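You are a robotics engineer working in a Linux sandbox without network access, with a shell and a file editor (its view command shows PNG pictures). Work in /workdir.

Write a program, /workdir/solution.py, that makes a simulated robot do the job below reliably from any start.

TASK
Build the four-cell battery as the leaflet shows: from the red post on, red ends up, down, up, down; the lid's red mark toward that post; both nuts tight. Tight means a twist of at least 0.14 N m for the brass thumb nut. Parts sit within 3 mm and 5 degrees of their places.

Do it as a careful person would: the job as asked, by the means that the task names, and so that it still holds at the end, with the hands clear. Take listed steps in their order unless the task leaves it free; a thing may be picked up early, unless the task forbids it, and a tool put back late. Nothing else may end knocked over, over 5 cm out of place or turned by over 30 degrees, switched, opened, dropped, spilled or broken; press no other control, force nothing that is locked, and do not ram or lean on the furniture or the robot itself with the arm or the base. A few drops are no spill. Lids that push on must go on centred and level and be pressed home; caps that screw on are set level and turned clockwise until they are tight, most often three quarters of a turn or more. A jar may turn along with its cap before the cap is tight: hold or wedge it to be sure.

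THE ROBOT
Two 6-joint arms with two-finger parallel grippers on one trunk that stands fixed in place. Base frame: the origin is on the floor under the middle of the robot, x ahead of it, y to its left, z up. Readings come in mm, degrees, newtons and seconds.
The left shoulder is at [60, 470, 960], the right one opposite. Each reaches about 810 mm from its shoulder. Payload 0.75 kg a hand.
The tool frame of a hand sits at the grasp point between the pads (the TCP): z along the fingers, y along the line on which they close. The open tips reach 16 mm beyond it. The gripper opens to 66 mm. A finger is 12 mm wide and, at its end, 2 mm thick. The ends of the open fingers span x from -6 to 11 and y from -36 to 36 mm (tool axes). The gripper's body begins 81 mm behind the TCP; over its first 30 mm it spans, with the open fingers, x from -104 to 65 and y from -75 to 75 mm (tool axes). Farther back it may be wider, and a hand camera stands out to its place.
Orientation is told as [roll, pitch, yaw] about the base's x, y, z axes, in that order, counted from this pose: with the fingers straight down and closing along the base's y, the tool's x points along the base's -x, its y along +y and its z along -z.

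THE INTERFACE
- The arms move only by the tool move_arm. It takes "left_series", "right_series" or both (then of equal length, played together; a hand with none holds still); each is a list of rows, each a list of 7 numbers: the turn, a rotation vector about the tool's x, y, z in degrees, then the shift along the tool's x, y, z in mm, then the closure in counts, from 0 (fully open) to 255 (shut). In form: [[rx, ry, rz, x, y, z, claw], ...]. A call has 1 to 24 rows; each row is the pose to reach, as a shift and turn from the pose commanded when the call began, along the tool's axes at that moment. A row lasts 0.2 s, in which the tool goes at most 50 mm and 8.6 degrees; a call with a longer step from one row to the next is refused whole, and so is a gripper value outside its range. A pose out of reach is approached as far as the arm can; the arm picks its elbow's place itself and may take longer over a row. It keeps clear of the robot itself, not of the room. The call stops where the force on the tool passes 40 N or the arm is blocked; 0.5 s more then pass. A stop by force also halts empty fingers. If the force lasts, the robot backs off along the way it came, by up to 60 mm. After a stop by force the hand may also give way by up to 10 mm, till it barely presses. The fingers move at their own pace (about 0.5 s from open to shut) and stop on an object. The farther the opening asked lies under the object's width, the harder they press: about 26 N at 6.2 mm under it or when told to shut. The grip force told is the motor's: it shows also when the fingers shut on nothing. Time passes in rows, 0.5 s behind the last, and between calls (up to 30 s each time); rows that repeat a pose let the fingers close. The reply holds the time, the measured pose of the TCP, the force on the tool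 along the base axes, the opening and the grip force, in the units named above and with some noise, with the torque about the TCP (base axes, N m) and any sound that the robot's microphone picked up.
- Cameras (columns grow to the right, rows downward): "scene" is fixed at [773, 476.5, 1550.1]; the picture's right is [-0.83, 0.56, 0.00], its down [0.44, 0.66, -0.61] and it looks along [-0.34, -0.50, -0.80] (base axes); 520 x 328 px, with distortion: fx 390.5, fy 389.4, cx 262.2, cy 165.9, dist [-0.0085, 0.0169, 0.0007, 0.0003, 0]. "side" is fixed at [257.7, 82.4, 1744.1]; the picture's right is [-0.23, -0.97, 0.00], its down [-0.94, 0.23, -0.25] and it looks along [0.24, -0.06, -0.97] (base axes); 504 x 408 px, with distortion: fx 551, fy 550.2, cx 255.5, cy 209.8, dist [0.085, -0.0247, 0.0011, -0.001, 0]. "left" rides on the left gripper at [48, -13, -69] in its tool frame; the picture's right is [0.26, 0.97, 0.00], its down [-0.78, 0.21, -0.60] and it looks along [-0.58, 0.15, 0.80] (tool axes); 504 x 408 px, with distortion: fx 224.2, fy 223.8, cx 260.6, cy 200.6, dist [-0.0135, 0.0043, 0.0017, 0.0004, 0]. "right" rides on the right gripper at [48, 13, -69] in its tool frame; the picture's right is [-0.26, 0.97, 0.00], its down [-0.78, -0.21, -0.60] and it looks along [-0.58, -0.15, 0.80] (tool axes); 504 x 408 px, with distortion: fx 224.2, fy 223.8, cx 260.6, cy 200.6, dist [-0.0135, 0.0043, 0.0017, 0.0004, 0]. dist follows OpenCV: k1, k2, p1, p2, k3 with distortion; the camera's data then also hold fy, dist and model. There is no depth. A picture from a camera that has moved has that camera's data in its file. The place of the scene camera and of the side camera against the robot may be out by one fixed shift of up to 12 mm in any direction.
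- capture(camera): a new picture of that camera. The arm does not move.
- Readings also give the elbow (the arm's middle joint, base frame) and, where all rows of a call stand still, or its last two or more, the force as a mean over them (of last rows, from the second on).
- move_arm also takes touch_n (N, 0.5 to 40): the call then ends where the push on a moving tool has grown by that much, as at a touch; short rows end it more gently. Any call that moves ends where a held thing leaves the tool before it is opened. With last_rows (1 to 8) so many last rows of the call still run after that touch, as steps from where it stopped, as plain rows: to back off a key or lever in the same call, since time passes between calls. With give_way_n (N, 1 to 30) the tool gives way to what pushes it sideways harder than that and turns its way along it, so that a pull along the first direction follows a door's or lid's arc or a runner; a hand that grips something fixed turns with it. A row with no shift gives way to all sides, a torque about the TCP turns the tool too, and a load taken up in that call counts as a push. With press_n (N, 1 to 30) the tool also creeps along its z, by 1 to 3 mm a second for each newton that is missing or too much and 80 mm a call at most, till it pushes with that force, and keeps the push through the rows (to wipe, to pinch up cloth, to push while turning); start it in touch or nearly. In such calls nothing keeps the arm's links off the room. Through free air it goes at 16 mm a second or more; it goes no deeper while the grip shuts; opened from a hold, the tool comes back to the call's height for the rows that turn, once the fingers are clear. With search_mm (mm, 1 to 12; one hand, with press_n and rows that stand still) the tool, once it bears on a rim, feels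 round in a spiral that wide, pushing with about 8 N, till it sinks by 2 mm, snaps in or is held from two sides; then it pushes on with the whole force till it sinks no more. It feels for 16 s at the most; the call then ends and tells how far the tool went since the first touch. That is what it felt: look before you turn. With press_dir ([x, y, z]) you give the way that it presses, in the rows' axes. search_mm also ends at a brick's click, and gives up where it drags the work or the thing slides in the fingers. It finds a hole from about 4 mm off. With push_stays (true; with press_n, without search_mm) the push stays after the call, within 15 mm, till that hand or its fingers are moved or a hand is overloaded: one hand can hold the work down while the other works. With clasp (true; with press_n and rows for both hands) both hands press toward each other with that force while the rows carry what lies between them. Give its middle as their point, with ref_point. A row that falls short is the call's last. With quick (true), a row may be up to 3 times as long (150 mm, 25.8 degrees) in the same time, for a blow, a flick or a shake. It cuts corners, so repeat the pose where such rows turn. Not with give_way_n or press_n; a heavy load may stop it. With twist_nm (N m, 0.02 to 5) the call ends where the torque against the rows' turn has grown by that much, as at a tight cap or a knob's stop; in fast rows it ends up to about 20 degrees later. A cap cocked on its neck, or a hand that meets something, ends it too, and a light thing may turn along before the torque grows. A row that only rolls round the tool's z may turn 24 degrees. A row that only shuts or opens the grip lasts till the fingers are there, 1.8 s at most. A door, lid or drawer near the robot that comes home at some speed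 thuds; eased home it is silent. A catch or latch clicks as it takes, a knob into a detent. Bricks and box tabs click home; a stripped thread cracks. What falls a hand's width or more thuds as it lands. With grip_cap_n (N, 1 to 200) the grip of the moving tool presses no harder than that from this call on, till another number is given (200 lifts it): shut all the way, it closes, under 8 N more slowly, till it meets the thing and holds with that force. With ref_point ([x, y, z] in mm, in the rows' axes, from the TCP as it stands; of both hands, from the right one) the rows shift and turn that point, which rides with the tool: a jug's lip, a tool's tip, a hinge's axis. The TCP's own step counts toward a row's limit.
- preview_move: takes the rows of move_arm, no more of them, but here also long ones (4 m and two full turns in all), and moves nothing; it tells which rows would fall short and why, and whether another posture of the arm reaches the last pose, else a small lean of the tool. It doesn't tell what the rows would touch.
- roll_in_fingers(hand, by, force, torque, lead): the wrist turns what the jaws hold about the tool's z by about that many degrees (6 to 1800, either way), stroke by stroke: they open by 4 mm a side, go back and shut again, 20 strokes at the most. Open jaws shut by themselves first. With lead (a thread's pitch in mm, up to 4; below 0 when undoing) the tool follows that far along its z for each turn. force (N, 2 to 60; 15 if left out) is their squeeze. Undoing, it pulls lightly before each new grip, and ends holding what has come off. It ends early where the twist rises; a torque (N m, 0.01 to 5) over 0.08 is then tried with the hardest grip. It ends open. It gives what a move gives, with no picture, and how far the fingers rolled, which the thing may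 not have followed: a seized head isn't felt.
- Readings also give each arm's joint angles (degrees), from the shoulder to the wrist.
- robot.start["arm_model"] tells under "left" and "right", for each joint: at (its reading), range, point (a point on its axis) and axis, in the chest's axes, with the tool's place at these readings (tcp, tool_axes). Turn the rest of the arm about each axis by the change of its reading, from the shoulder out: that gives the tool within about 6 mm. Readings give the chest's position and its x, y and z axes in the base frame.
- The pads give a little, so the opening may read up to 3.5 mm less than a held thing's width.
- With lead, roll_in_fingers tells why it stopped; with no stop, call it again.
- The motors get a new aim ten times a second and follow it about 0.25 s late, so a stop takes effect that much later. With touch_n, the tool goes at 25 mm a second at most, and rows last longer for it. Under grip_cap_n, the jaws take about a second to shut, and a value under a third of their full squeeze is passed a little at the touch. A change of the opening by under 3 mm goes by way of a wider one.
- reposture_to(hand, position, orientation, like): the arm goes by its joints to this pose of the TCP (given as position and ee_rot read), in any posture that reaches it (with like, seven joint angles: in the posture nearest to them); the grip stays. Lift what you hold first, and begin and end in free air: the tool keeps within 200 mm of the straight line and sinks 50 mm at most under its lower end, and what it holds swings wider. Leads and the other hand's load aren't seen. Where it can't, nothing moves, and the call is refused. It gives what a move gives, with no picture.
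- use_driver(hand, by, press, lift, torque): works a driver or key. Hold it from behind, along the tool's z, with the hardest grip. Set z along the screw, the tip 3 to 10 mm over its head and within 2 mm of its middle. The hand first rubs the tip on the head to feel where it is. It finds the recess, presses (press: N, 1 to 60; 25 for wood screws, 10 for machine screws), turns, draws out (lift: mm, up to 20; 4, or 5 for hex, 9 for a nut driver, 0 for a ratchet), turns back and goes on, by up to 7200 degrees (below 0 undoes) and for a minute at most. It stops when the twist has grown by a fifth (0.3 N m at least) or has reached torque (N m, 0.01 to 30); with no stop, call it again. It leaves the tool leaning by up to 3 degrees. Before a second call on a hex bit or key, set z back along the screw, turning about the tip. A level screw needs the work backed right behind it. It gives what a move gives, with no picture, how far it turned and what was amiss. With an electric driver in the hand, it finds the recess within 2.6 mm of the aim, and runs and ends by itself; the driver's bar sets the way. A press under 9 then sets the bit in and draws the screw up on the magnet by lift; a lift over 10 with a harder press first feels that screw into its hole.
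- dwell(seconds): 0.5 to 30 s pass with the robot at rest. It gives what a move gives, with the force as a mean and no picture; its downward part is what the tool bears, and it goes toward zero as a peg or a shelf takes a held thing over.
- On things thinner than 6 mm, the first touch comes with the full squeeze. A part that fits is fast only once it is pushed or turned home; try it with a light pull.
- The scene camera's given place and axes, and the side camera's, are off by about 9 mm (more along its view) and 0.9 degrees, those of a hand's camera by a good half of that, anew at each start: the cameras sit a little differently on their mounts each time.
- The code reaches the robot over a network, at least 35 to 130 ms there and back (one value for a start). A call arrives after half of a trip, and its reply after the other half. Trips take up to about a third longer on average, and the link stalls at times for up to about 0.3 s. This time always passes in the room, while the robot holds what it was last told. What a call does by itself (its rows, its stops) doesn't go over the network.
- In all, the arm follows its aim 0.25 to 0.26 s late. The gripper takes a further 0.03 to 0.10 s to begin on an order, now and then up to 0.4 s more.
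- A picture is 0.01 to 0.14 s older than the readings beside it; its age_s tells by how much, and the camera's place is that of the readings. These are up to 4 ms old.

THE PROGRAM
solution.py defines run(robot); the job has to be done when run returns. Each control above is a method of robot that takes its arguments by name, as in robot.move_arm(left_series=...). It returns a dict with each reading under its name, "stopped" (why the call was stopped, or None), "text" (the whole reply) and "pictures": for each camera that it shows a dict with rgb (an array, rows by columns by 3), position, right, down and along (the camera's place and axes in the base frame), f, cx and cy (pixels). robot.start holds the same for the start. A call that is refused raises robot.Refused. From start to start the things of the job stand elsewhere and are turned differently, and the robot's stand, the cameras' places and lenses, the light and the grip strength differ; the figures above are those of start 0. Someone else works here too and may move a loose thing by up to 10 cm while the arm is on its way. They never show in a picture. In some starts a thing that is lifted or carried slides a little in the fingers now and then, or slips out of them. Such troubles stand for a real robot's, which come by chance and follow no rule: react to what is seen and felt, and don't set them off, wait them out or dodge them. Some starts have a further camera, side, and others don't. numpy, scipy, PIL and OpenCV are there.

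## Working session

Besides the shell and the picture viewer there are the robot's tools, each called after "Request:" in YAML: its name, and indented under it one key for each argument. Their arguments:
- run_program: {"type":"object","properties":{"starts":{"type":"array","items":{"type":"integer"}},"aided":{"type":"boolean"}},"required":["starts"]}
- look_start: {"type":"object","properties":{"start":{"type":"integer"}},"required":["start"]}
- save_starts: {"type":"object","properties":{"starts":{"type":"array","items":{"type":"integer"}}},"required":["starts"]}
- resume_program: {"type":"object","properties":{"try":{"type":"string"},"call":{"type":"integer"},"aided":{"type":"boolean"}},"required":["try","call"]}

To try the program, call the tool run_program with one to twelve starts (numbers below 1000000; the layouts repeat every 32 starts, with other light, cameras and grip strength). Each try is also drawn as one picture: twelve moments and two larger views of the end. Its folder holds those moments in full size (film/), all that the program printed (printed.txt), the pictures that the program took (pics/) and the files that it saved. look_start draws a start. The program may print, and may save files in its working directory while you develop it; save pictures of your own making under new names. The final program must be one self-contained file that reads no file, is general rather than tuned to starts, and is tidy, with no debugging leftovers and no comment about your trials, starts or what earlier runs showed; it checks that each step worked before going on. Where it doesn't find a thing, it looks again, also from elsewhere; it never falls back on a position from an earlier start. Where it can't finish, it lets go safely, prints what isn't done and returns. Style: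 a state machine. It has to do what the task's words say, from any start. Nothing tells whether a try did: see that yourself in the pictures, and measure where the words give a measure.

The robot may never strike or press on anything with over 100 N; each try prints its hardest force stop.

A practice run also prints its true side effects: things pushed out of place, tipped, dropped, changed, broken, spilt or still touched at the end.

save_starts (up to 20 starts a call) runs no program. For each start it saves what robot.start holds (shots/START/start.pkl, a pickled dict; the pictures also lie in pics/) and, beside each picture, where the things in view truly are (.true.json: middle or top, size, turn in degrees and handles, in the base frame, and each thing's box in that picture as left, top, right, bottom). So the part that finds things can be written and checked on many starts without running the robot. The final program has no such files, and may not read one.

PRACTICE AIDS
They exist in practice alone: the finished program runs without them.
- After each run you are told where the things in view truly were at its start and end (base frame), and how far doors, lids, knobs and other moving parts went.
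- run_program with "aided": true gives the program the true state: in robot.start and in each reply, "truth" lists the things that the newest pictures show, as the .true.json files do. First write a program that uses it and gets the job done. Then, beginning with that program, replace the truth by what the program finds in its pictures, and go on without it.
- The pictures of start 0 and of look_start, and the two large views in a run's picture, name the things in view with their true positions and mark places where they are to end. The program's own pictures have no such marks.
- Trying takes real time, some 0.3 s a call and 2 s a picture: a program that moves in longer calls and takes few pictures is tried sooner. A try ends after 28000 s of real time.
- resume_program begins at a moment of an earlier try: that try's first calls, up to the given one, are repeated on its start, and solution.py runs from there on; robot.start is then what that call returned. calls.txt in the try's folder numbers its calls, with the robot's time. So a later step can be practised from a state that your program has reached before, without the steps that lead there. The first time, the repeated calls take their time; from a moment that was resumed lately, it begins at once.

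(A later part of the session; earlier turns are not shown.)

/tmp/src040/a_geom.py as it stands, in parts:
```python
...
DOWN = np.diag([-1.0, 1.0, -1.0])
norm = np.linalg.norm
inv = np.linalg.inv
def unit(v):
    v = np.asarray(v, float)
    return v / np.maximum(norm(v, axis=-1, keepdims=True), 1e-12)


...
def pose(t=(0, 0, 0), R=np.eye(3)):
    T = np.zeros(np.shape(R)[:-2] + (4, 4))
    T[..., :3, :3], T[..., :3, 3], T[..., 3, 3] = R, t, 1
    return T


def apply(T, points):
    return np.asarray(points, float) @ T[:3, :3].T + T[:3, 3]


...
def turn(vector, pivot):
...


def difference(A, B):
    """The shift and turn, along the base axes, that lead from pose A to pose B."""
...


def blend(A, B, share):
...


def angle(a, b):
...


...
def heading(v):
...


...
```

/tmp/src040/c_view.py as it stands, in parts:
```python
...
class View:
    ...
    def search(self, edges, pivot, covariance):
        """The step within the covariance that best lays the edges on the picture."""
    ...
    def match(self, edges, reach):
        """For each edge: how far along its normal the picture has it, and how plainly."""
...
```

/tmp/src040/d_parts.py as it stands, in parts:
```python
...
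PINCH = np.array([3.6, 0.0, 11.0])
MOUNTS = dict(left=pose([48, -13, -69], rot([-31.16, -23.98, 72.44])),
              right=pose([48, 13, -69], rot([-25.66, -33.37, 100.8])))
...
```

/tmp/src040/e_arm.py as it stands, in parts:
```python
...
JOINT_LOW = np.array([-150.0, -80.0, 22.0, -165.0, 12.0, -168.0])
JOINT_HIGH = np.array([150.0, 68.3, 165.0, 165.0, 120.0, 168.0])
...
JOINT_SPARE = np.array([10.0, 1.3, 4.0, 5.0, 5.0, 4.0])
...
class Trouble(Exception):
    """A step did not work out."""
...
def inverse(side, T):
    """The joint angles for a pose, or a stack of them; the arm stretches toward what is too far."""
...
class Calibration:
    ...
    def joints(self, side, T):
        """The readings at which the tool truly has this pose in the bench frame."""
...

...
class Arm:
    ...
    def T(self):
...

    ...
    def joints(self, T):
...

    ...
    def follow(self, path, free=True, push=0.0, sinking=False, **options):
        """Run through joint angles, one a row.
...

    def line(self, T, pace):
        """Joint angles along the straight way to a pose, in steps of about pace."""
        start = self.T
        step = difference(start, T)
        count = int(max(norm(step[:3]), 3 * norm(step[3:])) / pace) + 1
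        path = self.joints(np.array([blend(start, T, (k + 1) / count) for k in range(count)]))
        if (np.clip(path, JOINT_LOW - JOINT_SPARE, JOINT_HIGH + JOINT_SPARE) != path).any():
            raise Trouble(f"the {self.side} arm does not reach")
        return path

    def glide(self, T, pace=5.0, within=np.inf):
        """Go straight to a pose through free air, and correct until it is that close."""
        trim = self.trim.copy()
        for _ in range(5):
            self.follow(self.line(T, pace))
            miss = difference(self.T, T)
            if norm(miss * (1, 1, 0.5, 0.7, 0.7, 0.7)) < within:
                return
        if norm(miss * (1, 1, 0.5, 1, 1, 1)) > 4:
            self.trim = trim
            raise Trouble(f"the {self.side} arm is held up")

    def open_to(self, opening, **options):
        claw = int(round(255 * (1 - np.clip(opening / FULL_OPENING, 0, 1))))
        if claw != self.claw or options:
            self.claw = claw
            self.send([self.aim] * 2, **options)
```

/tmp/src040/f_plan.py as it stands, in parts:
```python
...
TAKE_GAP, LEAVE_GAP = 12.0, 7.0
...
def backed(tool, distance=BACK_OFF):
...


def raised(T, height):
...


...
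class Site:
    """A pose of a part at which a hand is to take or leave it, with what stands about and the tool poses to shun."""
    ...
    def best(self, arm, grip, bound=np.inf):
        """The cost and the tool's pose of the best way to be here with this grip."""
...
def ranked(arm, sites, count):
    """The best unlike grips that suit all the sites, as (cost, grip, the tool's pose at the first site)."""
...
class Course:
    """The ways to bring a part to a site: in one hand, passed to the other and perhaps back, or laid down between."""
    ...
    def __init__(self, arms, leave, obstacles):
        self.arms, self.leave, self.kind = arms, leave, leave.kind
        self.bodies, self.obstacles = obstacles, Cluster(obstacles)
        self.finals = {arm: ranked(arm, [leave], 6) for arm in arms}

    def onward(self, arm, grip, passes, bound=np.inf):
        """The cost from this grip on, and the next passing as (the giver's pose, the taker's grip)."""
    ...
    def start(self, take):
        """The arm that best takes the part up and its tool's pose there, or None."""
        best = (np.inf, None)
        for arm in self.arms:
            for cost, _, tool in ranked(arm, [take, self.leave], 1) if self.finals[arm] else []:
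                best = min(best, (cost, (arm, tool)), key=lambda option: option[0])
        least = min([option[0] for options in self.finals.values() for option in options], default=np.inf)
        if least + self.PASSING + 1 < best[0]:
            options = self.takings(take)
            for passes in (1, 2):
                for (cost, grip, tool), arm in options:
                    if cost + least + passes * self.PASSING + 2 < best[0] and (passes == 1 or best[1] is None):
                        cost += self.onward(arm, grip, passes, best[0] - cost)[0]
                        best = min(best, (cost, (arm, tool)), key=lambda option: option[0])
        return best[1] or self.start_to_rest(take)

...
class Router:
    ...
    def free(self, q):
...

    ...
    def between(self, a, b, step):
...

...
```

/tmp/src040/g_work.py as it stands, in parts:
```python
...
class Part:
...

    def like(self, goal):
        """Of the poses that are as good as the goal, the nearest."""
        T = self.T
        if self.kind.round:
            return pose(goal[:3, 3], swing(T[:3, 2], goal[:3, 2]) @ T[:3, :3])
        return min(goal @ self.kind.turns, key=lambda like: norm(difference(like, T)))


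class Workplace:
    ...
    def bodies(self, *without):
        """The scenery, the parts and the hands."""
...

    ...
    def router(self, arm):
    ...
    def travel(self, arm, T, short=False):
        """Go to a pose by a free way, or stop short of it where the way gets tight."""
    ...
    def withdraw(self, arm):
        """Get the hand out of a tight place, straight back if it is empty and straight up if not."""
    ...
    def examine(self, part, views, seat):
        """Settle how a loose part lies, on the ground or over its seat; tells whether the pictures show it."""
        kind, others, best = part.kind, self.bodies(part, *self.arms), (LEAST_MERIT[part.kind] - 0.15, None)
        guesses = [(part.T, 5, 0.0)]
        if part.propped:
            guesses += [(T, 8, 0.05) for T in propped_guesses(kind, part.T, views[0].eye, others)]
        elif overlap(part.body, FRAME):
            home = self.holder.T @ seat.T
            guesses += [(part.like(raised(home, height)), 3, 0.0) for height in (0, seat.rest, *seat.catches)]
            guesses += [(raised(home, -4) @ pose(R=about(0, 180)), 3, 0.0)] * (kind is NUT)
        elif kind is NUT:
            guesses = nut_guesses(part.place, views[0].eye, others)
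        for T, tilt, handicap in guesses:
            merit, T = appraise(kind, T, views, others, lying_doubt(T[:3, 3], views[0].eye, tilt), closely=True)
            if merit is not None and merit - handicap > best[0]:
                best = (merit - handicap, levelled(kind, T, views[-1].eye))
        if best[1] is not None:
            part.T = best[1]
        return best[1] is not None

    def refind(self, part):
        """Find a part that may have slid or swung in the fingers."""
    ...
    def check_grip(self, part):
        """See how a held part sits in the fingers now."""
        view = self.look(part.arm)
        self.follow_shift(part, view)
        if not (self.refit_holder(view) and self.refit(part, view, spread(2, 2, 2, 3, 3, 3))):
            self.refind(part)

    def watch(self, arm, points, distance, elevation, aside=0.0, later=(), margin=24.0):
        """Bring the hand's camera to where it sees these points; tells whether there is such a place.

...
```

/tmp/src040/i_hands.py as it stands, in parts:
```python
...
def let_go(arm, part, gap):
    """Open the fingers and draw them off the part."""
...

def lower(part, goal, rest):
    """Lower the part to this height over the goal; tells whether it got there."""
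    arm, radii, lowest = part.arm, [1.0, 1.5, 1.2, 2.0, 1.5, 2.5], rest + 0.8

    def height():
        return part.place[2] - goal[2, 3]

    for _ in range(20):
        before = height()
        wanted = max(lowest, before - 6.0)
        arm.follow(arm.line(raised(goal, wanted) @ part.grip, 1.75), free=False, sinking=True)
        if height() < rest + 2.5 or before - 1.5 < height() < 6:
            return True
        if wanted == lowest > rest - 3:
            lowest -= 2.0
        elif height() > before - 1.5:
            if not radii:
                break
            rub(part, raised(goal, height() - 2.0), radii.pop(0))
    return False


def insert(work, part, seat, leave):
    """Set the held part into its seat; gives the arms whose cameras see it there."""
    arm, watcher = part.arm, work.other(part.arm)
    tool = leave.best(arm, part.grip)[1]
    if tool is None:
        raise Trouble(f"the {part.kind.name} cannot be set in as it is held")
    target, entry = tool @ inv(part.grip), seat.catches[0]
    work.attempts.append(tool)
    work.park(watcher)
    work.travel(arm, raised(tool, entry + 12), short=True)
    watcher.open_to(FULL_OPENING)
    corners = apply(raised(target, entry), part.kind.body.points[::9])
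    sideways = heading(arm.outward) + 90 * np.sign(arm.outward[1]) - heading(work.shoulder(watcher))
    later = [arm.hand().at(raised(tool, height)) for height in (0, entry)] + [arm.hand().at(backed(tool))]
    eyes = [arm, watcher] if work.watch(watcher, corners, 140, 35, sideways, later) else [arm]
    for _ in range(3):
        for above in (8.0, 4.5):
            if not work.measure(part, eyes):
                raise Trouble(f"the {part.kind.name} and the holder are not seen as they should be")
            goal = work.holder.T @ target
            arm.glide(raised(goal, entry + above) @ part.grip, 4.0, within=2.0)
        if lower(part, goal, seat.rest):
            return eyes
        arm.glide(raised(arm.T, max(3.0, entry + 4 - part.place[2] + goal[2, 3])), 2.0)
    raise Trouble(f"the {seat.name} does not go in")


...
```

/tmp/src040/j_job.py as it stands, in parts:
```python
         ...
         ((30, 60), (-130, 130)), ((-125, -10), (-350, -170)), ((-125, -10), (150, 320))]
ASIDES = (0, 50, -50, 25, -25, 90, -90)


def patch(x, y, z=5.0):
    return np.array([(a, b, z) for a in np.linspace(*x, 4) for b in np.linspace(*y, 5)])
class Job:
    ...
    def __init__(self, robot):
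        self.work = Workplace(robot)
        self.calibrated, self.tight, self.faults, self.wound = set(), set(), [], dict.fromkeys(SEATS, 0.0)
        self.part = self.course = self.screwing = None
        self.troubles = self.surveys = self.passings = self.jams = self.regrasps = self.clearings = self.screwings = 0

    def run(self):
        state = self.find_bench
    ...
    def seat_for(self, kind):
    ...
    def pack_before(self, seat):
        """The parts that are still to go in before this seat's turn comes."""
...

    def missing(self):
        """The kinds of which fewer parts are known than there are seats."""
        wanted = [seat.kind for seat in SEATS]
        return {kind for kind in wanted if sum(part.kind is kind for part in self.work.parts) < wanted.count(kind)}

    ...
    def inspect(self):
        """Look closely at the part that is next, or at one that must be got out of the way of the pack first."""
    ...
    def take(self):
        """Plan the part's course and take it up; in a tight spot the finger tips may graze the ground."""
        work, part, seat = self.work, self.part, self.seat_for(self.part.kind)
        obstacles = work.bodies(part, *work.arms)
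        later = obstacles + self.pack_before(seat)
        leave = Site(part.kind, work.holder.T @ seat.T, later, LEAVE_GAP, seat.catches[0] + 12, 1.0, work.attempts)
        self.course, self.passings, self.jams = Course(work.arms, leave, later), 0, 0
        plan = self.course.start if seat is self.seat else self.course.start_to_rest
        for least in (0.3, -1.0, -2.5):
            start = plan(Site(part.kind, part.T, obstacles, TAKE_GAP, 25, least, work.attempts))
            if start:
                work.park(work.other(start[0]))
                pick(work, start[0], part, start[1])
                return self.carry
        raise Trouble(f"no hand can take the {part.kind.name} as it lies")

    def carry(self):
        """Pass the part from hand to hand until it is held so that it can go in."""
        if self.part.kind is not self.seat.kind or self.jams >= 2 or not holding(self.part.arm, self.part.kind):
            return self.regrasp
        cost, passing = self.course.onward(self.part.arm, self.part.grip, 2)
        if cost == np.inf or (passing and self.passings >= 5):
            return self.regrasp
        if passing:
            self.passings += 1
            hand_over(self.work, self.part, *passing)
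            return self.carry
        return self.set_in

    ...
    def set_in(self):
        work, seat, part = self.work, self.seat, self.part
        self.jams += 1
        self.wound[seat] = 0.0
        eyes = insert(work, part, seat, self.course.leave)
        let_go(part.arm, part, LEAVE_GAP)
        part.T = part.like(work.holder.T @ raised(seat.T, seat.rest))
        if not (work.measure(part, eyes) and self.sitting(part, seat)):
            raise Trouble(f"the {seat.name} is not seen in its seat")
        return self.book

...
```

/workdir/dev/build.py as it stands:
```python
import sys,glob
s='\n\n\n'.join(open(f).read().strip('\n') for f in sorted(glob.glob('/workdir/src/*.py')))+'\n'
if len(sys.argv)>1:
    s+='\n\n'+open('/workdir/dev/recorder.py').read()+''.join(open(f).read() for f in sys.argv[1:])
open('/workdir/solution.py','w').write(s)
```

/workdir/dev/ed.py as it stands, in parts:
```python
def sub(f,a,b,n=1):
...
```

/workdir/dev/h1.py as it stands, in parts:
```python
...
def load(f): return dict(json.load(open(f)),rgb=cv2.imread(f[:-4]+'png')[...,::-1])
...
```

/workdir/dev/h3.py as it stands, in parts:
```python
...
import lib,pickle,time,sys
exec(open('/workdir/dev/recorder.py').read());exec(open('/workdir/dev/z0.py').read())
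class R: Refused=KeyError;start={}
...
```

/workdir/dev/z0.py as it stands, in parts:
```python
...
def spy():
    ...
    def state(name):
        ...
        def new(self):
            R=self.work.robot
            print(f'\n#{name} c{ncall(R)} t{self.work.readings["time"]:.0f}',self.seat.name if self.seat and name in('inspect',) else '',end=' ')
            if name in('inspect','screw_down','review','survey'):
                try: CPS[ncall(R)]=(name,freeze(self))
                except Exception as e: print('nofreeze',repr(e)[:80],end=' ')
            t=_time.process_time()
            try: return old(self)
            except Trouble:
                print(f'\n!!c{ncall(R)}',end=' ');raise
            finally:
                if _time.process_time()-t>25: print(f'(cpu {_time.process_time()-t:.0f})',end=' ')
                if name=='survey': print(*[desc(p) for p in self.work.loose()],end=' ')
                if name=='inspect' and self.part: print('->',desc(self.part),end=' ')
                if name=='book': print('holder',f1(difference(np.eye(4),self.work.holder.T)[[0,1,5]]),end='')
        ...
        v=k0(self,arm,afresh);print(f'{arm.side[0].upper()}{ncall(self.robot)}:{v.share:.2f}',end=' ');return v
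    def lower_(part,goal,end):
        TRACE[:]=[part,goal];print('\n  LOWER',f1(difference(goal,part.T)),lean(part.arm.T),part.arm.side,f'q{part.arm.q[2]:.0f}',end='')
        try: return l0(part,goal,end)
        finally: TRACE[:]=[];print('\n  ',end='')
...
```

```bash
cd /workdir/dev; export OMP_NUM_THREADS=1; python3 - <<'E'
from ed import *
# reach is checked apart from the straight way
between('e_arm.py','    def line(self, T, pace):','    def open_to','''    def line(self, T, pace):
        """Joint angles along the straight way to a pose, in steps of about pace."""
        start = self.T
        step = difference(start, T)
        count = int(max(norm(step[:3]), 3 * norm(step[3:])) / pace) + 1
        return self.joints(np.array([blend(start, T, (k + 1) / count) for k in range(count)]))

    def reaches(self, path):
        """Whether these postures keep within the joints' ranges, or at least no farther out than the present one."""
        low, high = np.minimum(JOINT_LOW - JOINT_SPARE, self.q - 0.2), np.maximum(JOINT_HIGH + JOINT_SPARE, self.q + 0.2)
        return bool(((low <= path) & (path <= high)).all())

    def glide(self, T, pace=5.0, within=np.inf):
        """Go straight to a pose through free air, and correct until it is that close."""
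        trim = self.trim.copy()
        for _ in range(5):
            path = self.line(T, pace)
            if not self.reaches(path):
                raise Trouble(f"the {self.side} arm does not reach")
            self.follow(path)
            miss = difference(self.T, T)
            if norm(miss * (1, 1, 0.5, 0.7, 0.7, 0.7)) < within:
                return
        if norm(miss * (1, 1, 0.5, 1, 1, 1)) > 4:
            self.trim = trim
            raise Trouble(f"the {self.side} arm is held up")

''')
sub('e_arm.py','''        low, high = np.minimum(JOINT_LOW - JOINT_SPARE, self.q - 0.2), np.maximum(JOINT_HIGH + JOINT_SPARE, self.q + 0.2)
''','''        q = self.q
        low, high = np.minimum(JOINT_LOW - JOINT_SPARE, q - 0.2), np.maximum(JOINT_HIGH + JOINT_SPARE, q + 0.2)
''')
sub('i_hands.py','''def lower(part, goal, rest):
    """Lower the part to this height over the goal; tells whether it got there."""
''','''def lower(part, goal, rest, engaged):
    """Lower the part to rest over the goal; tells whether it got there or, at the end of the reach, is engaged."""
''')
sub('i_hands.py','''        arm.follow(arm.line(raised(goal, wanted) @ part.grip, 1.75), free=False, sinking=True)
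''','''        path = arm.line(raised(goal, wanted) @ part.grip, 1.75)
        if not arm.reaches(path):
            return before < engaged
        arm.follow(path, free=False, sinking=True)
''')
sub('i_hands.py','''    target, entry = tool @ inv(part.grip), seat.catches[0]
''','''    target, entry, engaged = seat.T @ inv(leave.T) @ tool @ inv(part.grip), seat.catches[0], seat.catches[-1] - 4
    rest = max(seat.rest, leave.T[2, 3] - seat.T[2, 3])
''')
sub('i_hands.py','work.travel(arm, raised(tool, entry + 12), short=True)','work.travel(arm, raised(tool, leave.rise), short=True)')
sub('i_hands.py','''        if lower(part, goal, seat.rest):
''','''        if not arm.reaches(arm.joints(raised(goal, engaged - 3) @ part.grip)):
            raise Trouble(f"the {part.kind.name} is held so that its seat is out of reach")
        if lower(part, goal, rest, engaged):
''')
sub('f_plan.py','''        self.finals = {arm: ranked(arm, [leave], 6) for arm in arms}
''','''        self.finals = {arm: ranked(arm, [leave], 6) for arm in arms}
        self.least = min([option[0] for options in self.finals.values() for option in options], default=np.inf)
''')
sub('f_plan.py','''        least = min([option[0] for options in self.finals.values() for option in options], default=np.inf)
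        if least + self.PASSING''','''        if self.least + self.PASSING''')
sub('f_plan.py','if cost + least + passes','if cost + self.least + passes')
sub('j_job.py','''ASIDES = (0, 50, -50, 25, -25, 90, -90)
''','''ASIDES = (0, 50, -50, 25, -25, 90, -90)
# Ever bolder ways to leave a part in its seat: the hand's least clearance, how far it opens, how far the part drops.
LEEWAYS = ((1.0, LEAVE_GAP, 0.0), (0.3, LEAVE_GAP, 5.0), (-1.0, 5.0, 5.0))
''')
sub('j_job.py','''        self.troubles = self.surveys = self.passings = self.jams = self.regrasps = self.clearings = self.screwings = 0
''','''        self.troubles = self.surveys = self.passings = self.jams = self.regrasps = self.clearings = self.screwings = 0
        self.leeway = 0
''')
sub('j_job.py','''    def missing(self):''','''    def chart(self, leeway):
        """Work out the ways to the seat of the part in question, with this leeway or as much more as it takes."""
        work, seat = self.work, self.seat_for(self.part.kind)
        later = work.bodies(self.part, *work.arms) + self.pack_before(seat)
        for self.leeway in range(min(leeway, len(LEEWAYS) - 1), len(LEEWAYS)):
            least, gap, drop = LEEWAYS[self.leeway]
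            leave = Site(seat.kind, work.holder.T @ raised(seat.T, drop), later, gap, seat.catches[0] + 12 - drop,
                         least, work.attempts)
            self.course = Course(work.arms, leave, later)
            if self.course.least < 5:
                break

    def missing(self):''')
between('j_job.py','''        work, part, seat = self.work, self.part, self.seat_for(self.part.kind)
        obstacles''','''        for least in (0.3''','''        work, part = self.work, self.part
        obstacles = work.bodies(part, *work.arms)
        self.passings = self.jams = 0
        self.chart(self.regrasps // 2)
        plan = self.course.start if part.kind is self.seat.kind else self.course.start_to_rest
''')
sub('j_job.py','''        if cost == np.inf or (passing''','''        if cost == np.inf and not self.leeway:
            self.chart(1)
            return self.carry
        if cost == np.inf or (passing''')
sub('j_job.py','let_go(part.arm, part, LEAVE_GAP)','let_go(part.arm, part, LEEWAYS[self.leeway][1])')
sub('/workdir/dev/z0.py','def lower_(part,goal,end):','def lower_(part,goal,*end):')
sub('/workdir/dev/z0.py','l0(part,goal,end)','l0(part,goal,*end)')
sub('/workdir/dev/z0.py',"                if name=='survey':","                if name=='take': print('leeway',self.leeway,'least %.1f'%self.course.least,end=' ')\n                if name=='survey':")
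E
python3 - <<'E'
from lib import *
import json,glob
for f in sorted(glob.glob('/workdir/runs/040_start202/pics/*_right.json'))[-6:]+sorted(glob.glob('/workdir/runs/040_start202/pics/*_right.json'))[:1]:
    p=json.load(open(f));T=pose(p['position'],Rotation.from_matrix(np.array([p['right'],p['down'],p['along']]).T).as_matrix())@inv(MOUNTS['right'])
    print(f[-16:],np.round(T[:3,3]),np.round(Rotation.from_matrix(T[:3,:3]@inv(DOWN)).as_euler('xyz',degrees=True),1),round(heading(T[:3,2]),1),round(angle(-T[:3,2],Z),1),np.round(T[:3,1],3))
R=Rotation.from_euler('xyz',[6.6,-62.3,85.6],degrees=True).as_matrix()@DOWN;print(heading(R[:,2]),angle(-R[:,2],Z),R[:,1],inverse('right',pose([584.8,-27.4,851.6],R)))
E
grep -n 'arm.line(\|\.line(' ../src/*.py
```

```text
s/443_right.json [ 494. -240.  849.] [ 15.8 -30.2  26.1] 55.3 33.7 [-0.55  0.8   0.23]
s/446_right.json [ 517. -273.  794.] [  5.5 -58.8  85.2] 91.6 58.9 [-1.    0.    0.05]
s/451_right.json [ 522. -256.  786.] [  4.7 -58.9  85.8] 91.4 59.0 [-1.    0.    0.04]
s/456_right.json [ 525. -236.  800.] [  4.  -59.   86.7] 91.3 59.1 [-1.   -0.    0.04]
s/461_right.json [584. -46. 892.] [  2.4 -59.1  85.2] 87.9 59.1 [-1.    0.05  0.02]
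s/465_right.json [581. -29. 878.] [  6.2 -61.7  81.5] 88.6 61.9 [-1.    0.05  0.05]
s/000_right.json [ 337. -104.  975.] [-0.7  0.5  0.5] -128.5 0.9 [-0.01  1.   -0.01]
93.04526751121426 62.49917220288585 [-1.   -0.03  0.05] [ 26.45  70.54  30.99  64.86  64.06 -86.4 ]
../src/e_arm.py:268:            path = self.line(T, pace)
../src/g_work.py:92:                arm.follow(arm.line(raised(arm.T, 20) if self.load(arm) else raised(backed(arm.T, 20), 6), 4.0))
../src/i_hands.py:74:            arm.follow(arm.line(raised(spot, -1.5) @ part.grip, 1.75), free=False, sinking=True)
../src/i_hands.py:100:        path = arm.line(raised(goal, wanted) @ part.grip, 1.75)
```

```bash
cd /workdir/dev; export OMP_NUM_THREADS=1; python3 - <<'E'
import glob,re,collections
C=collections.defaultdict(list)
for f in glob.glob('/workdir/runs/03[4578]*/out.txt'):
    kind=None
    for l in open(f):
        m=re.match(r'#inspect.*-> (\w)',l)
        if m: kind=m[1]
        if l.startswith('#take') and kind in 'sl':
            x=re.findall(r'f(?:NO|[\d.]+/[\d.]+mm(\d+)d)',l);le=re.search(r'pick \w+ (\d+)@',l)
            if x and le: C[kind+' take '+('flat' if int(le[1])>45 else 'steep')].append(x[-1] or 'NO')
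        if l.startswith('#set_in') and kind in 'sl': C[kind+' set'].append(max([int(a) for a in re.findall(r'mm(\d+)d',l)],default=-1))
for k,v in sorted(C.items()): print(k,sorted(collections.Counter(v).items()))
E
python3 - <<'E'
from ed import *
sub('g_work.py','''    def like(self, goal):''','''    def square(self):
        """The pads hold a bar square to themselves, whatever a view along its length suggests."""
        if not self.kind.round:
            tool, T = self.arm.T, self.T
            across = T[:3, 0] * np.sign(T[:3, 0] @ tool[:3, 1])
            excess = max(angle(across, tool[:3, 1]) - 1.5, 0.0)
            self.T = turn(excess * unit(np.cross(across, tool[:3, 1])), apply(tool, PINCH)) @ T

    def like(self, goal):''')
sub('g_work.py','''        part.T = best[1]

    def follow_shift''','''        part.T = best[1]
        part.square()

    def follow_shift''')
sub('g_work.py','''            self.refind(part)

    def watch''','''            self.refind(part)
        part.square()

    def watch''')
E
cat > h4.py <<'E'
"""misalignment of held bars after the last measurement of logged tries"""
from lib import *
import glob,pickle,re
E
grep -n 'refind\|check_grip' ../src/*.py | cut -c1-140
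```

```text
l set [(-1, 4), (0, 15), (1, 11), (2, 1)]
l take flat [('0', 4), ('1', 2)]
l take steep [('0', 19), ('1', 6), ('2', 1), ('NO', 2)]
s set [(-1, 4), (0, 12), (1, 17)]
s take flat [('0', 4), ('1', 3), ('NO', 1)]
s take steep [('0', 18), ('1', 8), ('2', 1)]
../src/g_work.py:230:    def refind(self, part):
../src/g_work.py:285:    def check_grip(self, part):
../src/g_work.py:290:            self.refind(part)
../src/i_hands.py:36:    work.check_grip(part)
../src/i_hands.py:54:    work.check_grip(part)
../src/i_hands.py:59:    work.check_grip(part)
../src/i_hands.py:70:    work.check_grip(part)
../src/j_job.py:305:            work.refind(self.part)
```

```bash
cd /workdir/dev; export OMP_NUM_THREADS=1; python3 - <<'E'
from ed import *
between('g_work.py','    def withdraw','    def picture','''    def withdraw(self, arm):
        """Get the hand out of a tight place: if it can, straight back when it is empty and straight up when not."""
        if arm.shut and not self.load(arm):
            arm.open_to(arm.opening + 10)
        for _ in range(5):
            paths = [arm.line(T, 4.0) for T in (raised(backed(arm.T, 20), 6), raised(arm.T, 20))]
            paths = [path for path in paths if arm.reaches(path)]
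            if not paths or self.router(arm).free(arm.q):
                break
            arm.follow(paths[-1 if self.load(arm) else 0])

''')
E
awk 'length>120 {print FILENAME":"FNR": "length}' ../src/*.py; sed -n '/def take/,/def regrasp/p' ../src/j_job.py; sed -n '/^def lower/,/^NUT_PITCH/p' ../src/i_hands.py; timeout 100 python3 -u fake.py 18 > /tmp/f1 2>&1; tail -c 1200 /tmp/f1
```

```text
    def take(self):
        """Plan the part's course and take it up; in a tight spot the finger tips may graze the ground."""
        work, part = self.work, self.part
        obstacles = work.bodies(part, *work.arms)
        self.passings = self.jams = 0
        self.chart(self.regrasps // 2)
        plan = self.course.start if part.kind is self.seat.kind else self.course.start_to_rest
        for least in (0.3, -1.0, -2.5):
            start = plan(Site(part.kind, part.T, obstacles, TAKE_GAP, 25, least, work.attempts))
            if start:
                work.park(work.other(start[0]))
                pick(work, start[0], part, start[1])
                return self.carry
        raise Trouble(f"no hand can take the {part.kind.name} as it lies")

    def carry(self):
        """Pass the part from hand to hand until it is held so that it can go in."""
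        if self.part.kind is not self.seat.kind or self.jams >= 2 or not holding(self.part.arm, self.part.kind):
            return self.regrasp
        cost, passing = self.course.onward(self.part.arm, self.part.grip, 2)
        if cost == np.inf and not self.leeway:
            self.chart(1)
            return self.carry
        if cost == np.inf or (passing and self.passings >= 5):
            return self.regrasp
        if passing:
            self.passings += 1
            hand_over(self.work, self.part, *passing)
            return self.carry
        return self.set_in

    def regrasp(self):
def lower(part, goal, rest, engaged):
    """Lower the part to rest over the goal; tells whether it got there or, at the end of the reach, is engaged."""
    arm, radii, lowest = part.arm, [1.0, 1.5, 1.2, 2.0, 1.5, 2.5], rest + 0.8

    def height():
        return part.place[2] - goal[2, 3]

    for _ in range(20):
        before = height()
        wanted = max(lowest, before - 6.0)
        path = arm.line(raised(goal, wanted) @ part.grip, 1.75)
        if not arm.reaches(path):
            return before < engaged
        arm.follow(path, free=False, sinking=True)
        if height() < rest + 2.5 or before - 1.5 < height() < 6:
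            return True
        if wanted == lowest > rest - 3:
            lowest -= 2.0
        elif height() > before - 1.5:
            if not radii:
                break
            rub(part, raised(goal, height() - 2.0), radii.pop(0))
    return False


def insert(work, part, seat, leave):
    """Set the held part into its seat; gives the arms whose cameras see it there."""
    arm, watcher = part.arm, work.other(part.arm)
    tool = leave.best(arm, part.grip)[1]
    if tool is None:
        raise Trouble(f"the {part.kind.name} cannot be set in as it is held")
    target, entry, engaged = seat.T @ inv(leave.T) @ tool @ inv(part.grip), seat.catches[0], seat.catches[-1] - 4
    rest = max(seat.rest, leave.T[2, 3] - seat.T[2, 3])
    work.attempts.append(tool)
    work.park(watcher)
    work.travel(arm, raised(tool, leave.rise), short=True)
    watcher.open_to(FULL_OPENING)
    corners = apply(raised(target, entry), part.kind.body.points[::9])
    sideways = heading(arm.outward) + 90 * np.sign(arm.outward[1]) - heading(work.shoulder(watcher))
    later = [arm.hand().at(raised(tool, height)) for height in (0, entry)] + [arm.hand().at(backed(tool))]
    eyes = [arm, watcher] if work.watch(watcher, corners, 140, 35, sideways, later) else [arm]
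    for _ in range(3):
        for above in (8.0, 4.5):
            if not work.measure(part, eyes):
                raise Trouble(f"the {part.kind.name} and the holder are not seen as they should be")
            goal = work.holder.T @ target
            arm.glide(raised(goal, entry + above) @ part.grip, 4.0, within=2.0)
        if not arm.reaches(arm.joints(raised(goal, engaged - 3) @ part.grip)):
            raise Trouble(f"the {part.kind.name} is held so that its seat is out of reach")
        if lower(part, goal, rest, engaged):
            return eyes
        arm.glide(raised(arm.T, max(3.0, entry + 4 - part.place[2] + goal[2, 3])), 2.0)
    raise Trouble(f"the {seat.name} does not go in")


NUT_PITCH, NUT_SQUEEZE, BEARING_TWIST, TEST_TWIST = 0.8, 27.0, 0.12, 0.17

#find_bench c0 t0  
#calibrate c3 t5  L5:0.88 L8:0.87 L12:0.96 L13:0.96 R17:0.92 R21:0.91 R24:0.88 R25:0.88 (cpu 26) 
#survey c27 t56  L30:0.95 R35:0.96 c[-45 240 10]t90y-90m1.88 c[15 240 10]t90y-90m1.86 s[-75 -186 4]t0y163m1.86 c[-45 135 10]t90y-90m1.84 c[15 135 10]t90y-90m1.82 l[98 -304 -8]t3y-17m1.57 n[-58 57 9]t0y16m1.86 n[-94 117 0]t0y50m1.46 
#inspect c35 t79 cell 1 L39:1.00 -> c[15 135 10]t90y-90m1.95 
#take c39 t89  pick left 35@90 q48 L42:0.89 f0.96/0.3mm0d L44:0.93 f0.97/0.1mm0d L48:0.93 f0.98/0.0mm0d leeway 0 least 1.2 
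#carry c48 t100  L50:0.99 f0.98/0.0mm0d R53:0.98 f0.99/0.2mm0d R55:0.99 f0.99/0.1mm0d R63:0.97 f1.00/0.0mm0d 
#carry c63 t125  
#set_in c63 t125  R67:0.98 f0.96/0.1mm0d L68:0.99 f1.00/0.1mm0d R70:0.95 f0.96/0.1mm0d L71:0.98 f1.00/0.0mm0d 
  LOWER [-0.0 -0.0 16.3 0.0 0.0 0.0] 50@-128 right q43 10 [-0.0 -0.0 10.3] 4 [-0.0 -0.0 4.3] 1 [-0.0 -0.0 0.8]
  R80:0.97 f0.98/0.1mm0d L81:0.99 f1.00/0.1mm0d sit [0.0 0.0 0.0 -0.0 0.0 0.0] 
#book c81 t151  holder [-0.0 0.0 -0.0]
#inspect c81 t151 cell 2 L84:0.96 -> c[-45 135 10]t90y-90m1.95 
#take c84 t157  
```

```bash
cd /workdir; rm -rf /tmp/src043; cp -r src /tmp/src043; python3 dev/build.py dev/z0.py; pgrep -af 'python3' | head
```

```text
(no output)
```

Request:
run_program:
  starts: [210,202]
  aided: true

```text
start 210: the program ran to its end; ended at 2663 s after 1085 calls; force stops 0; side effects: none; picture: runs/043_start210/film.png
truly, at the start (base frame, mm): teal cell middle [540.0, 250.0, 769.0], turned 0.0 degrees; teal cell middle [540.0, 145.0, 769.0], turned 0.0 degrees; teal cell middle [600.0, 250.0, 769.0], turned 0.0 degrees; teal cell middle [600.0, 145.0, 769.0], turned 0.0 degrees; white spacer middle [510.0, -176.0, 763.0], turned 73.0 degrees; grey contact lid middle [669.0, -296.0, 765.0], turned -109.0 degrees; brass thumb nut middle [492.0, 130.0, 760.0], turned -102.0 degrees; brass thumb nut middle [527.0, 67.0, 766.0], turned 59.0 degrees; roll stick middle [595.0, 402.0, 816.0], turned to -0.0 degrees (shut -25.0, open 25.0); cell holder middle [585.0, 10.0, 807.0], turned -90.0 degrees; cream pack board middle [575.0, 10.0, 758.0], turned -90.0 degrees; transmitter power button middle [595.0, 450.0, 792.0], slid to -0.0 (shut 0.0, open 2.0); radio transmitter middle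 [618.0, 450.0, 771.0], turned -90.0 degrees; throttle stick middle [583.0, 498.0, 813.0], turned to -25.0 degrees (shut -25.0, open 25.0); cell leaflet middle [755.0, 40.0, 883.0], turned -90.0 degrees
truly, at the end (base frame, mm): teal cell middle [584.0, -28.0, 799.0], turned 170.0 degrees; teal cell middle [584.0, 20.0, 799.0], turned -44.0 degrees; teal cell middle [584.0, -4.0, 799.0], turned -9.0 degrees; teal cell middle [584.0, 45.0, 799.0], turned -9.0 degrees; white spacer middle [584.0, 8.0, 823.0], turned 90.0 degrees; grey contact lid middle [584.0, 8.0, 842.0], turned -90.0 degrees; brass thumb nut middle [584.0, -53.0, 849.0], turned -74.0 degrees; brass thumb nut middle [585.0, 69.0, 849.0], turned 24.0 degrees; roll stick middle [595.0, 402.0, 816.0], turned to -0.0 degrees (shut -25.0, open 25.0); transmitter power button middle [595.0, 450.0, 792.0], slid to -0.0 (shut 0.0, open 2.0); throttle stick middle [583.0, 498.0, 813.0], turned to -25.0 degrees (shut -25.0, open 25.0); radio transmitter middle [618.0, 450.0, 771.0], turned -90.0 degrees; arming switch middle [650.0, 518.0, 806.0], turned to -25.0 degrees (shut -25.0, open 25.0)
truly, parts that move: roll stick turns from -25 (shut) to 25 (open) degrees: -0 at the start, -0 to -0 on the way, -0 at the end; transmitter power button slides from 0 (shut) to 2 (open) mm: -0 at the start, -0 to -0 on the way, -0 at the end; throttle stick turns from -25 (shut) to 25 (open) degrees: -25 at the start, -25 to -25 on the way, -25 at the end; arming switch turns from -25 (shut) to 25 (open) degrees: -25 at the start, -25 to -25 on the way, -25 at the end; top parts cabinet drawer slides from 0 (shut) to 315 (open) mm: 0 at the start, 0 to 0 on the way, 0 at the end; motor bell turns from 0 (shut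) to 360 (open) degrees: 0 at the start, 0 to 0 on the way, 0 at the end; pliers handle turns from 0 (shut) to 35 (open) degrees: 0 at the start, 0 to 0 on the way, 0 at the end; tare button slides from 0 (shut) to 2 (open) mm: -0 at the start, -0 to -0 on the way, -0 at the end
calls 1085 cpu 662 troubles 1 report c1085 t2663  The battery is built and both nuts are tight.

start 202: the program ran to its end; ended at 2252 s after 892 calls; force stops 0; side effects: none; picture: runs/043_start202/film.png
truly, at the start (base frame, mm): teal cell middle [540.0, 250.0, 769.0], turned 0.0 degrees; teal cell middle [540.0, 145.0, 769.0], turned 0.0 degrees; teal cell middle [600.0, 250.0, 769.0], turned 0.0 degrees; teal cell middle [600.0, 145.0, 769.0], turned 0.0 degrees; white spacer middle [512.0, -201.0, 763.0], turned 107.0 degrees; grey contact lid middle [597.0, -152.0, 774.0], turned 93.0 degrees; brass thumb nut middle [473.0, 173.0, 757.0], turned 178.0 degrees; brass thumb nut middle [522.0, 23.0, 766.0], turned 104.0 degrees; roll stick middle [595.0, 402.0, 816.0], turned to -0.0 degrees (shut -25.0, open 25.0); cell holder middle [585.0, 10.0, 807.0], turned -90.0 degrees; cream pack board middle [575.0, 10.0, 758.0], turned -90.0 degrees; radio transmitter middle [618.0, 450.0, 771.0], turned -90.0 degrees; throttle stick middle [583.0, 498.0, 813.0], turned to -25.0 degrees (shut -25.0, open 25.0); arming switch middle [650.0, 518.0, 806.0], turned to -25.0 degrees (shut -25.0, open 25.0); cell leaflet middle [755.0, 40.0, 883.0], turned -90.0 degrees
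truly, at the end (base frame, mm): teal cell middle [585.0, -27.0, 799.0], turned 171.0 degrees; teal cell middle [585.0, 22.0, 799.0], turned -37.0 degrees; teal cell middle [585.0, -3.0, 799.0], turned -7.0 degrees; teal cell middle [585.0, 46.0, 799.0], turned -8.0 degrees; white spacer middle [585.0, 9.0, 823.0], turned 90.0 degrees; grey contact lid middle [584.0, 10.0, 842.0], turned -91.0 degrees; brass thumb nut middle [584.0, -52.0, 849.0], turned 178.0 degrees; brass thumb nut middle [585.0, 70.0, 849.0], turned 44.0 degrees; roll stick middle [595.0, 402.0, 816.0], turned to -0.0 degrees (shut -25.0, open 25.0); throttle stick middle [583.0, 498.0, 813.0], turned to -25.0 degrees (shut -25.0, open 25.0); radio transmitter middle [618.0, 450.0, 771.0], turned -90.0 degrees; arming switch middle [650.0, 518.0, 806.0], turned to -25.0 degrees (shut -25.0, open 25.0)
truly, parts that move: roll stick turns from -25 (shut) to 25 (open) degrees: -0 at the start, -0 to -0 on the way, -0 at the end; throttle stick turns from -25 (shut) to 25 (open) degrees: -25 at the start, -25 to -25 on the way, -25 at the end; arming switch turns from -25 (shut) to 25 (open) degrees: -25 at the start, -25 to -25 on the way, -25 at the end; tare button slides from 0 (shut) to 2 (open) mm: -0 at the start, -0 to -0 on the way, -0 at the end; motor bell turns from 0 (shut) to 360 (open) degrees: 0 at the start, 0 to 0 on the way, 0 at the end; top parts cabinet drawer slides from 0 (shut) to 315 (open) mm: 0 at the start, 0 to 0 on the way, 0 at the end; pliers handle turns from 0 (shut) to 35 (open) degrees: 0 at the start, 0 to 0 on the way, 0 at the end; transmitter power button slides from 0 (shut) to 2 (open) mm: -0 at the start, -0 to -0 on the way, -0 at the end
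calls 892 cpu 365 troubles 0 report c892 t2252  The battery is built and both nuts are tight.
```

```bash
cd /workdir; python3 dev/build.py; cp solution.py /tmp/final044.py; diff -r src /tmp/src043 && echo same; for d in runs/037_* runs/040_* runs/043_*; do echo $d $(stat -c %y $d/pics/000_scene.png | cut -c12-19) $(stat -c %y $d/film.png | cut -c12-19) $(stat -c %y $d/out.txt 2>/dev/null | cut -c12-19) $(stat -c %w $d/out.txt 2>/dev/null | cut -c12-19); done; grep -h -A1 '!!' runs/043_*/out.txt | cut -c1-200; grep -ho 'leeway [0-9] least [0-9.inf]*' runs/043_*/out.txt | tr '\n' ';'; uptime
```

```text
same
runs/037_start102 00:00:00 00:00:00 12:25:22 11:28:52
runs/037_start104 00:00:00 00:00:00 12:25:01 11:28:50
runs/037_start108 00:00:00 00:00:00 12:28:01 11:28:52
runs/037_start110 00:00:00 00:00:00 12:28:56 11:30:13
runs/037_start112 00:00:00 00:00:00 12:27:47 11:29:33
runs/037_start116 00:00:00 00:00:00 12:23:40 11:30:15
runs/037_start117 00:00:00 00:00:00 12:25:07 11:28:50
runs/037_start118 00:00:00 00:00:00 12:21:13 11:29:33
runs/037_start124 00:00:00 00:00:00 12:28:55 11:30:18
runs/037_start126 00:00:00 00:00:00 12:24:50 11:30:15
runs/037_start127 00:00:00 00:00:00 12:25:57 11:29:29
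runs/037_start97 00:00:00 00:00:00 12:23:27 11:29:38
runs/040_start200 00:00:00 00:00:00
runs/040_start201 00:00:00 00:00:00
runs/040_start202 00:00:00 00:00:00
runs/040_start203 00:00:00 00:00:00
runs/040_start204 00:00:00 00:00:00
runs/040_start205 00:00:00 00:00:00
runs/040_start206 00:00:00 00:00:00
runs/040_start207 00:00:00 00:00:00
runs/040_start208 00:00:00 00:00:00
runs/040_start209 00:00:00 00:00:00
runs/040_start210 00:00:00 00:00:00
runs/040_start211 00:00:00 00:00:00
runs/043_start202 00:00:00 00:00:00 17:12:30 16:28:05
runs/043_start210 00:00:00 00:00:00 17:23:47 16:28:05
!!c590 leeway 0 least 0.6 take: the nut is not where it was seen

leeway 0 least 1.1;leeway 1 least 2.9;leeway 0 least 2.9;leeway 0 least 1.4;leeway 0 least 2.6;leeway 0 least 2.9;leeway 0 least 2.9;leeway 0 least 0.6;leeway 0 least 0.6;leeway 0 least 1.2;leeway 1 least 3.8;leeway 1 least 3.7;leeway 1 least 3.7;leeway 0 least 3.6;leeway 0 least 1.7;leeway 0 least 2.9;leeway 0 least 3.2;leeway 0 least 0.6;leeway 0 least 0.6;leeway 0 least 0.6; 17:31:00 up 21:43,  0 users,  load average: 0.00, 0.02, 0.07
```

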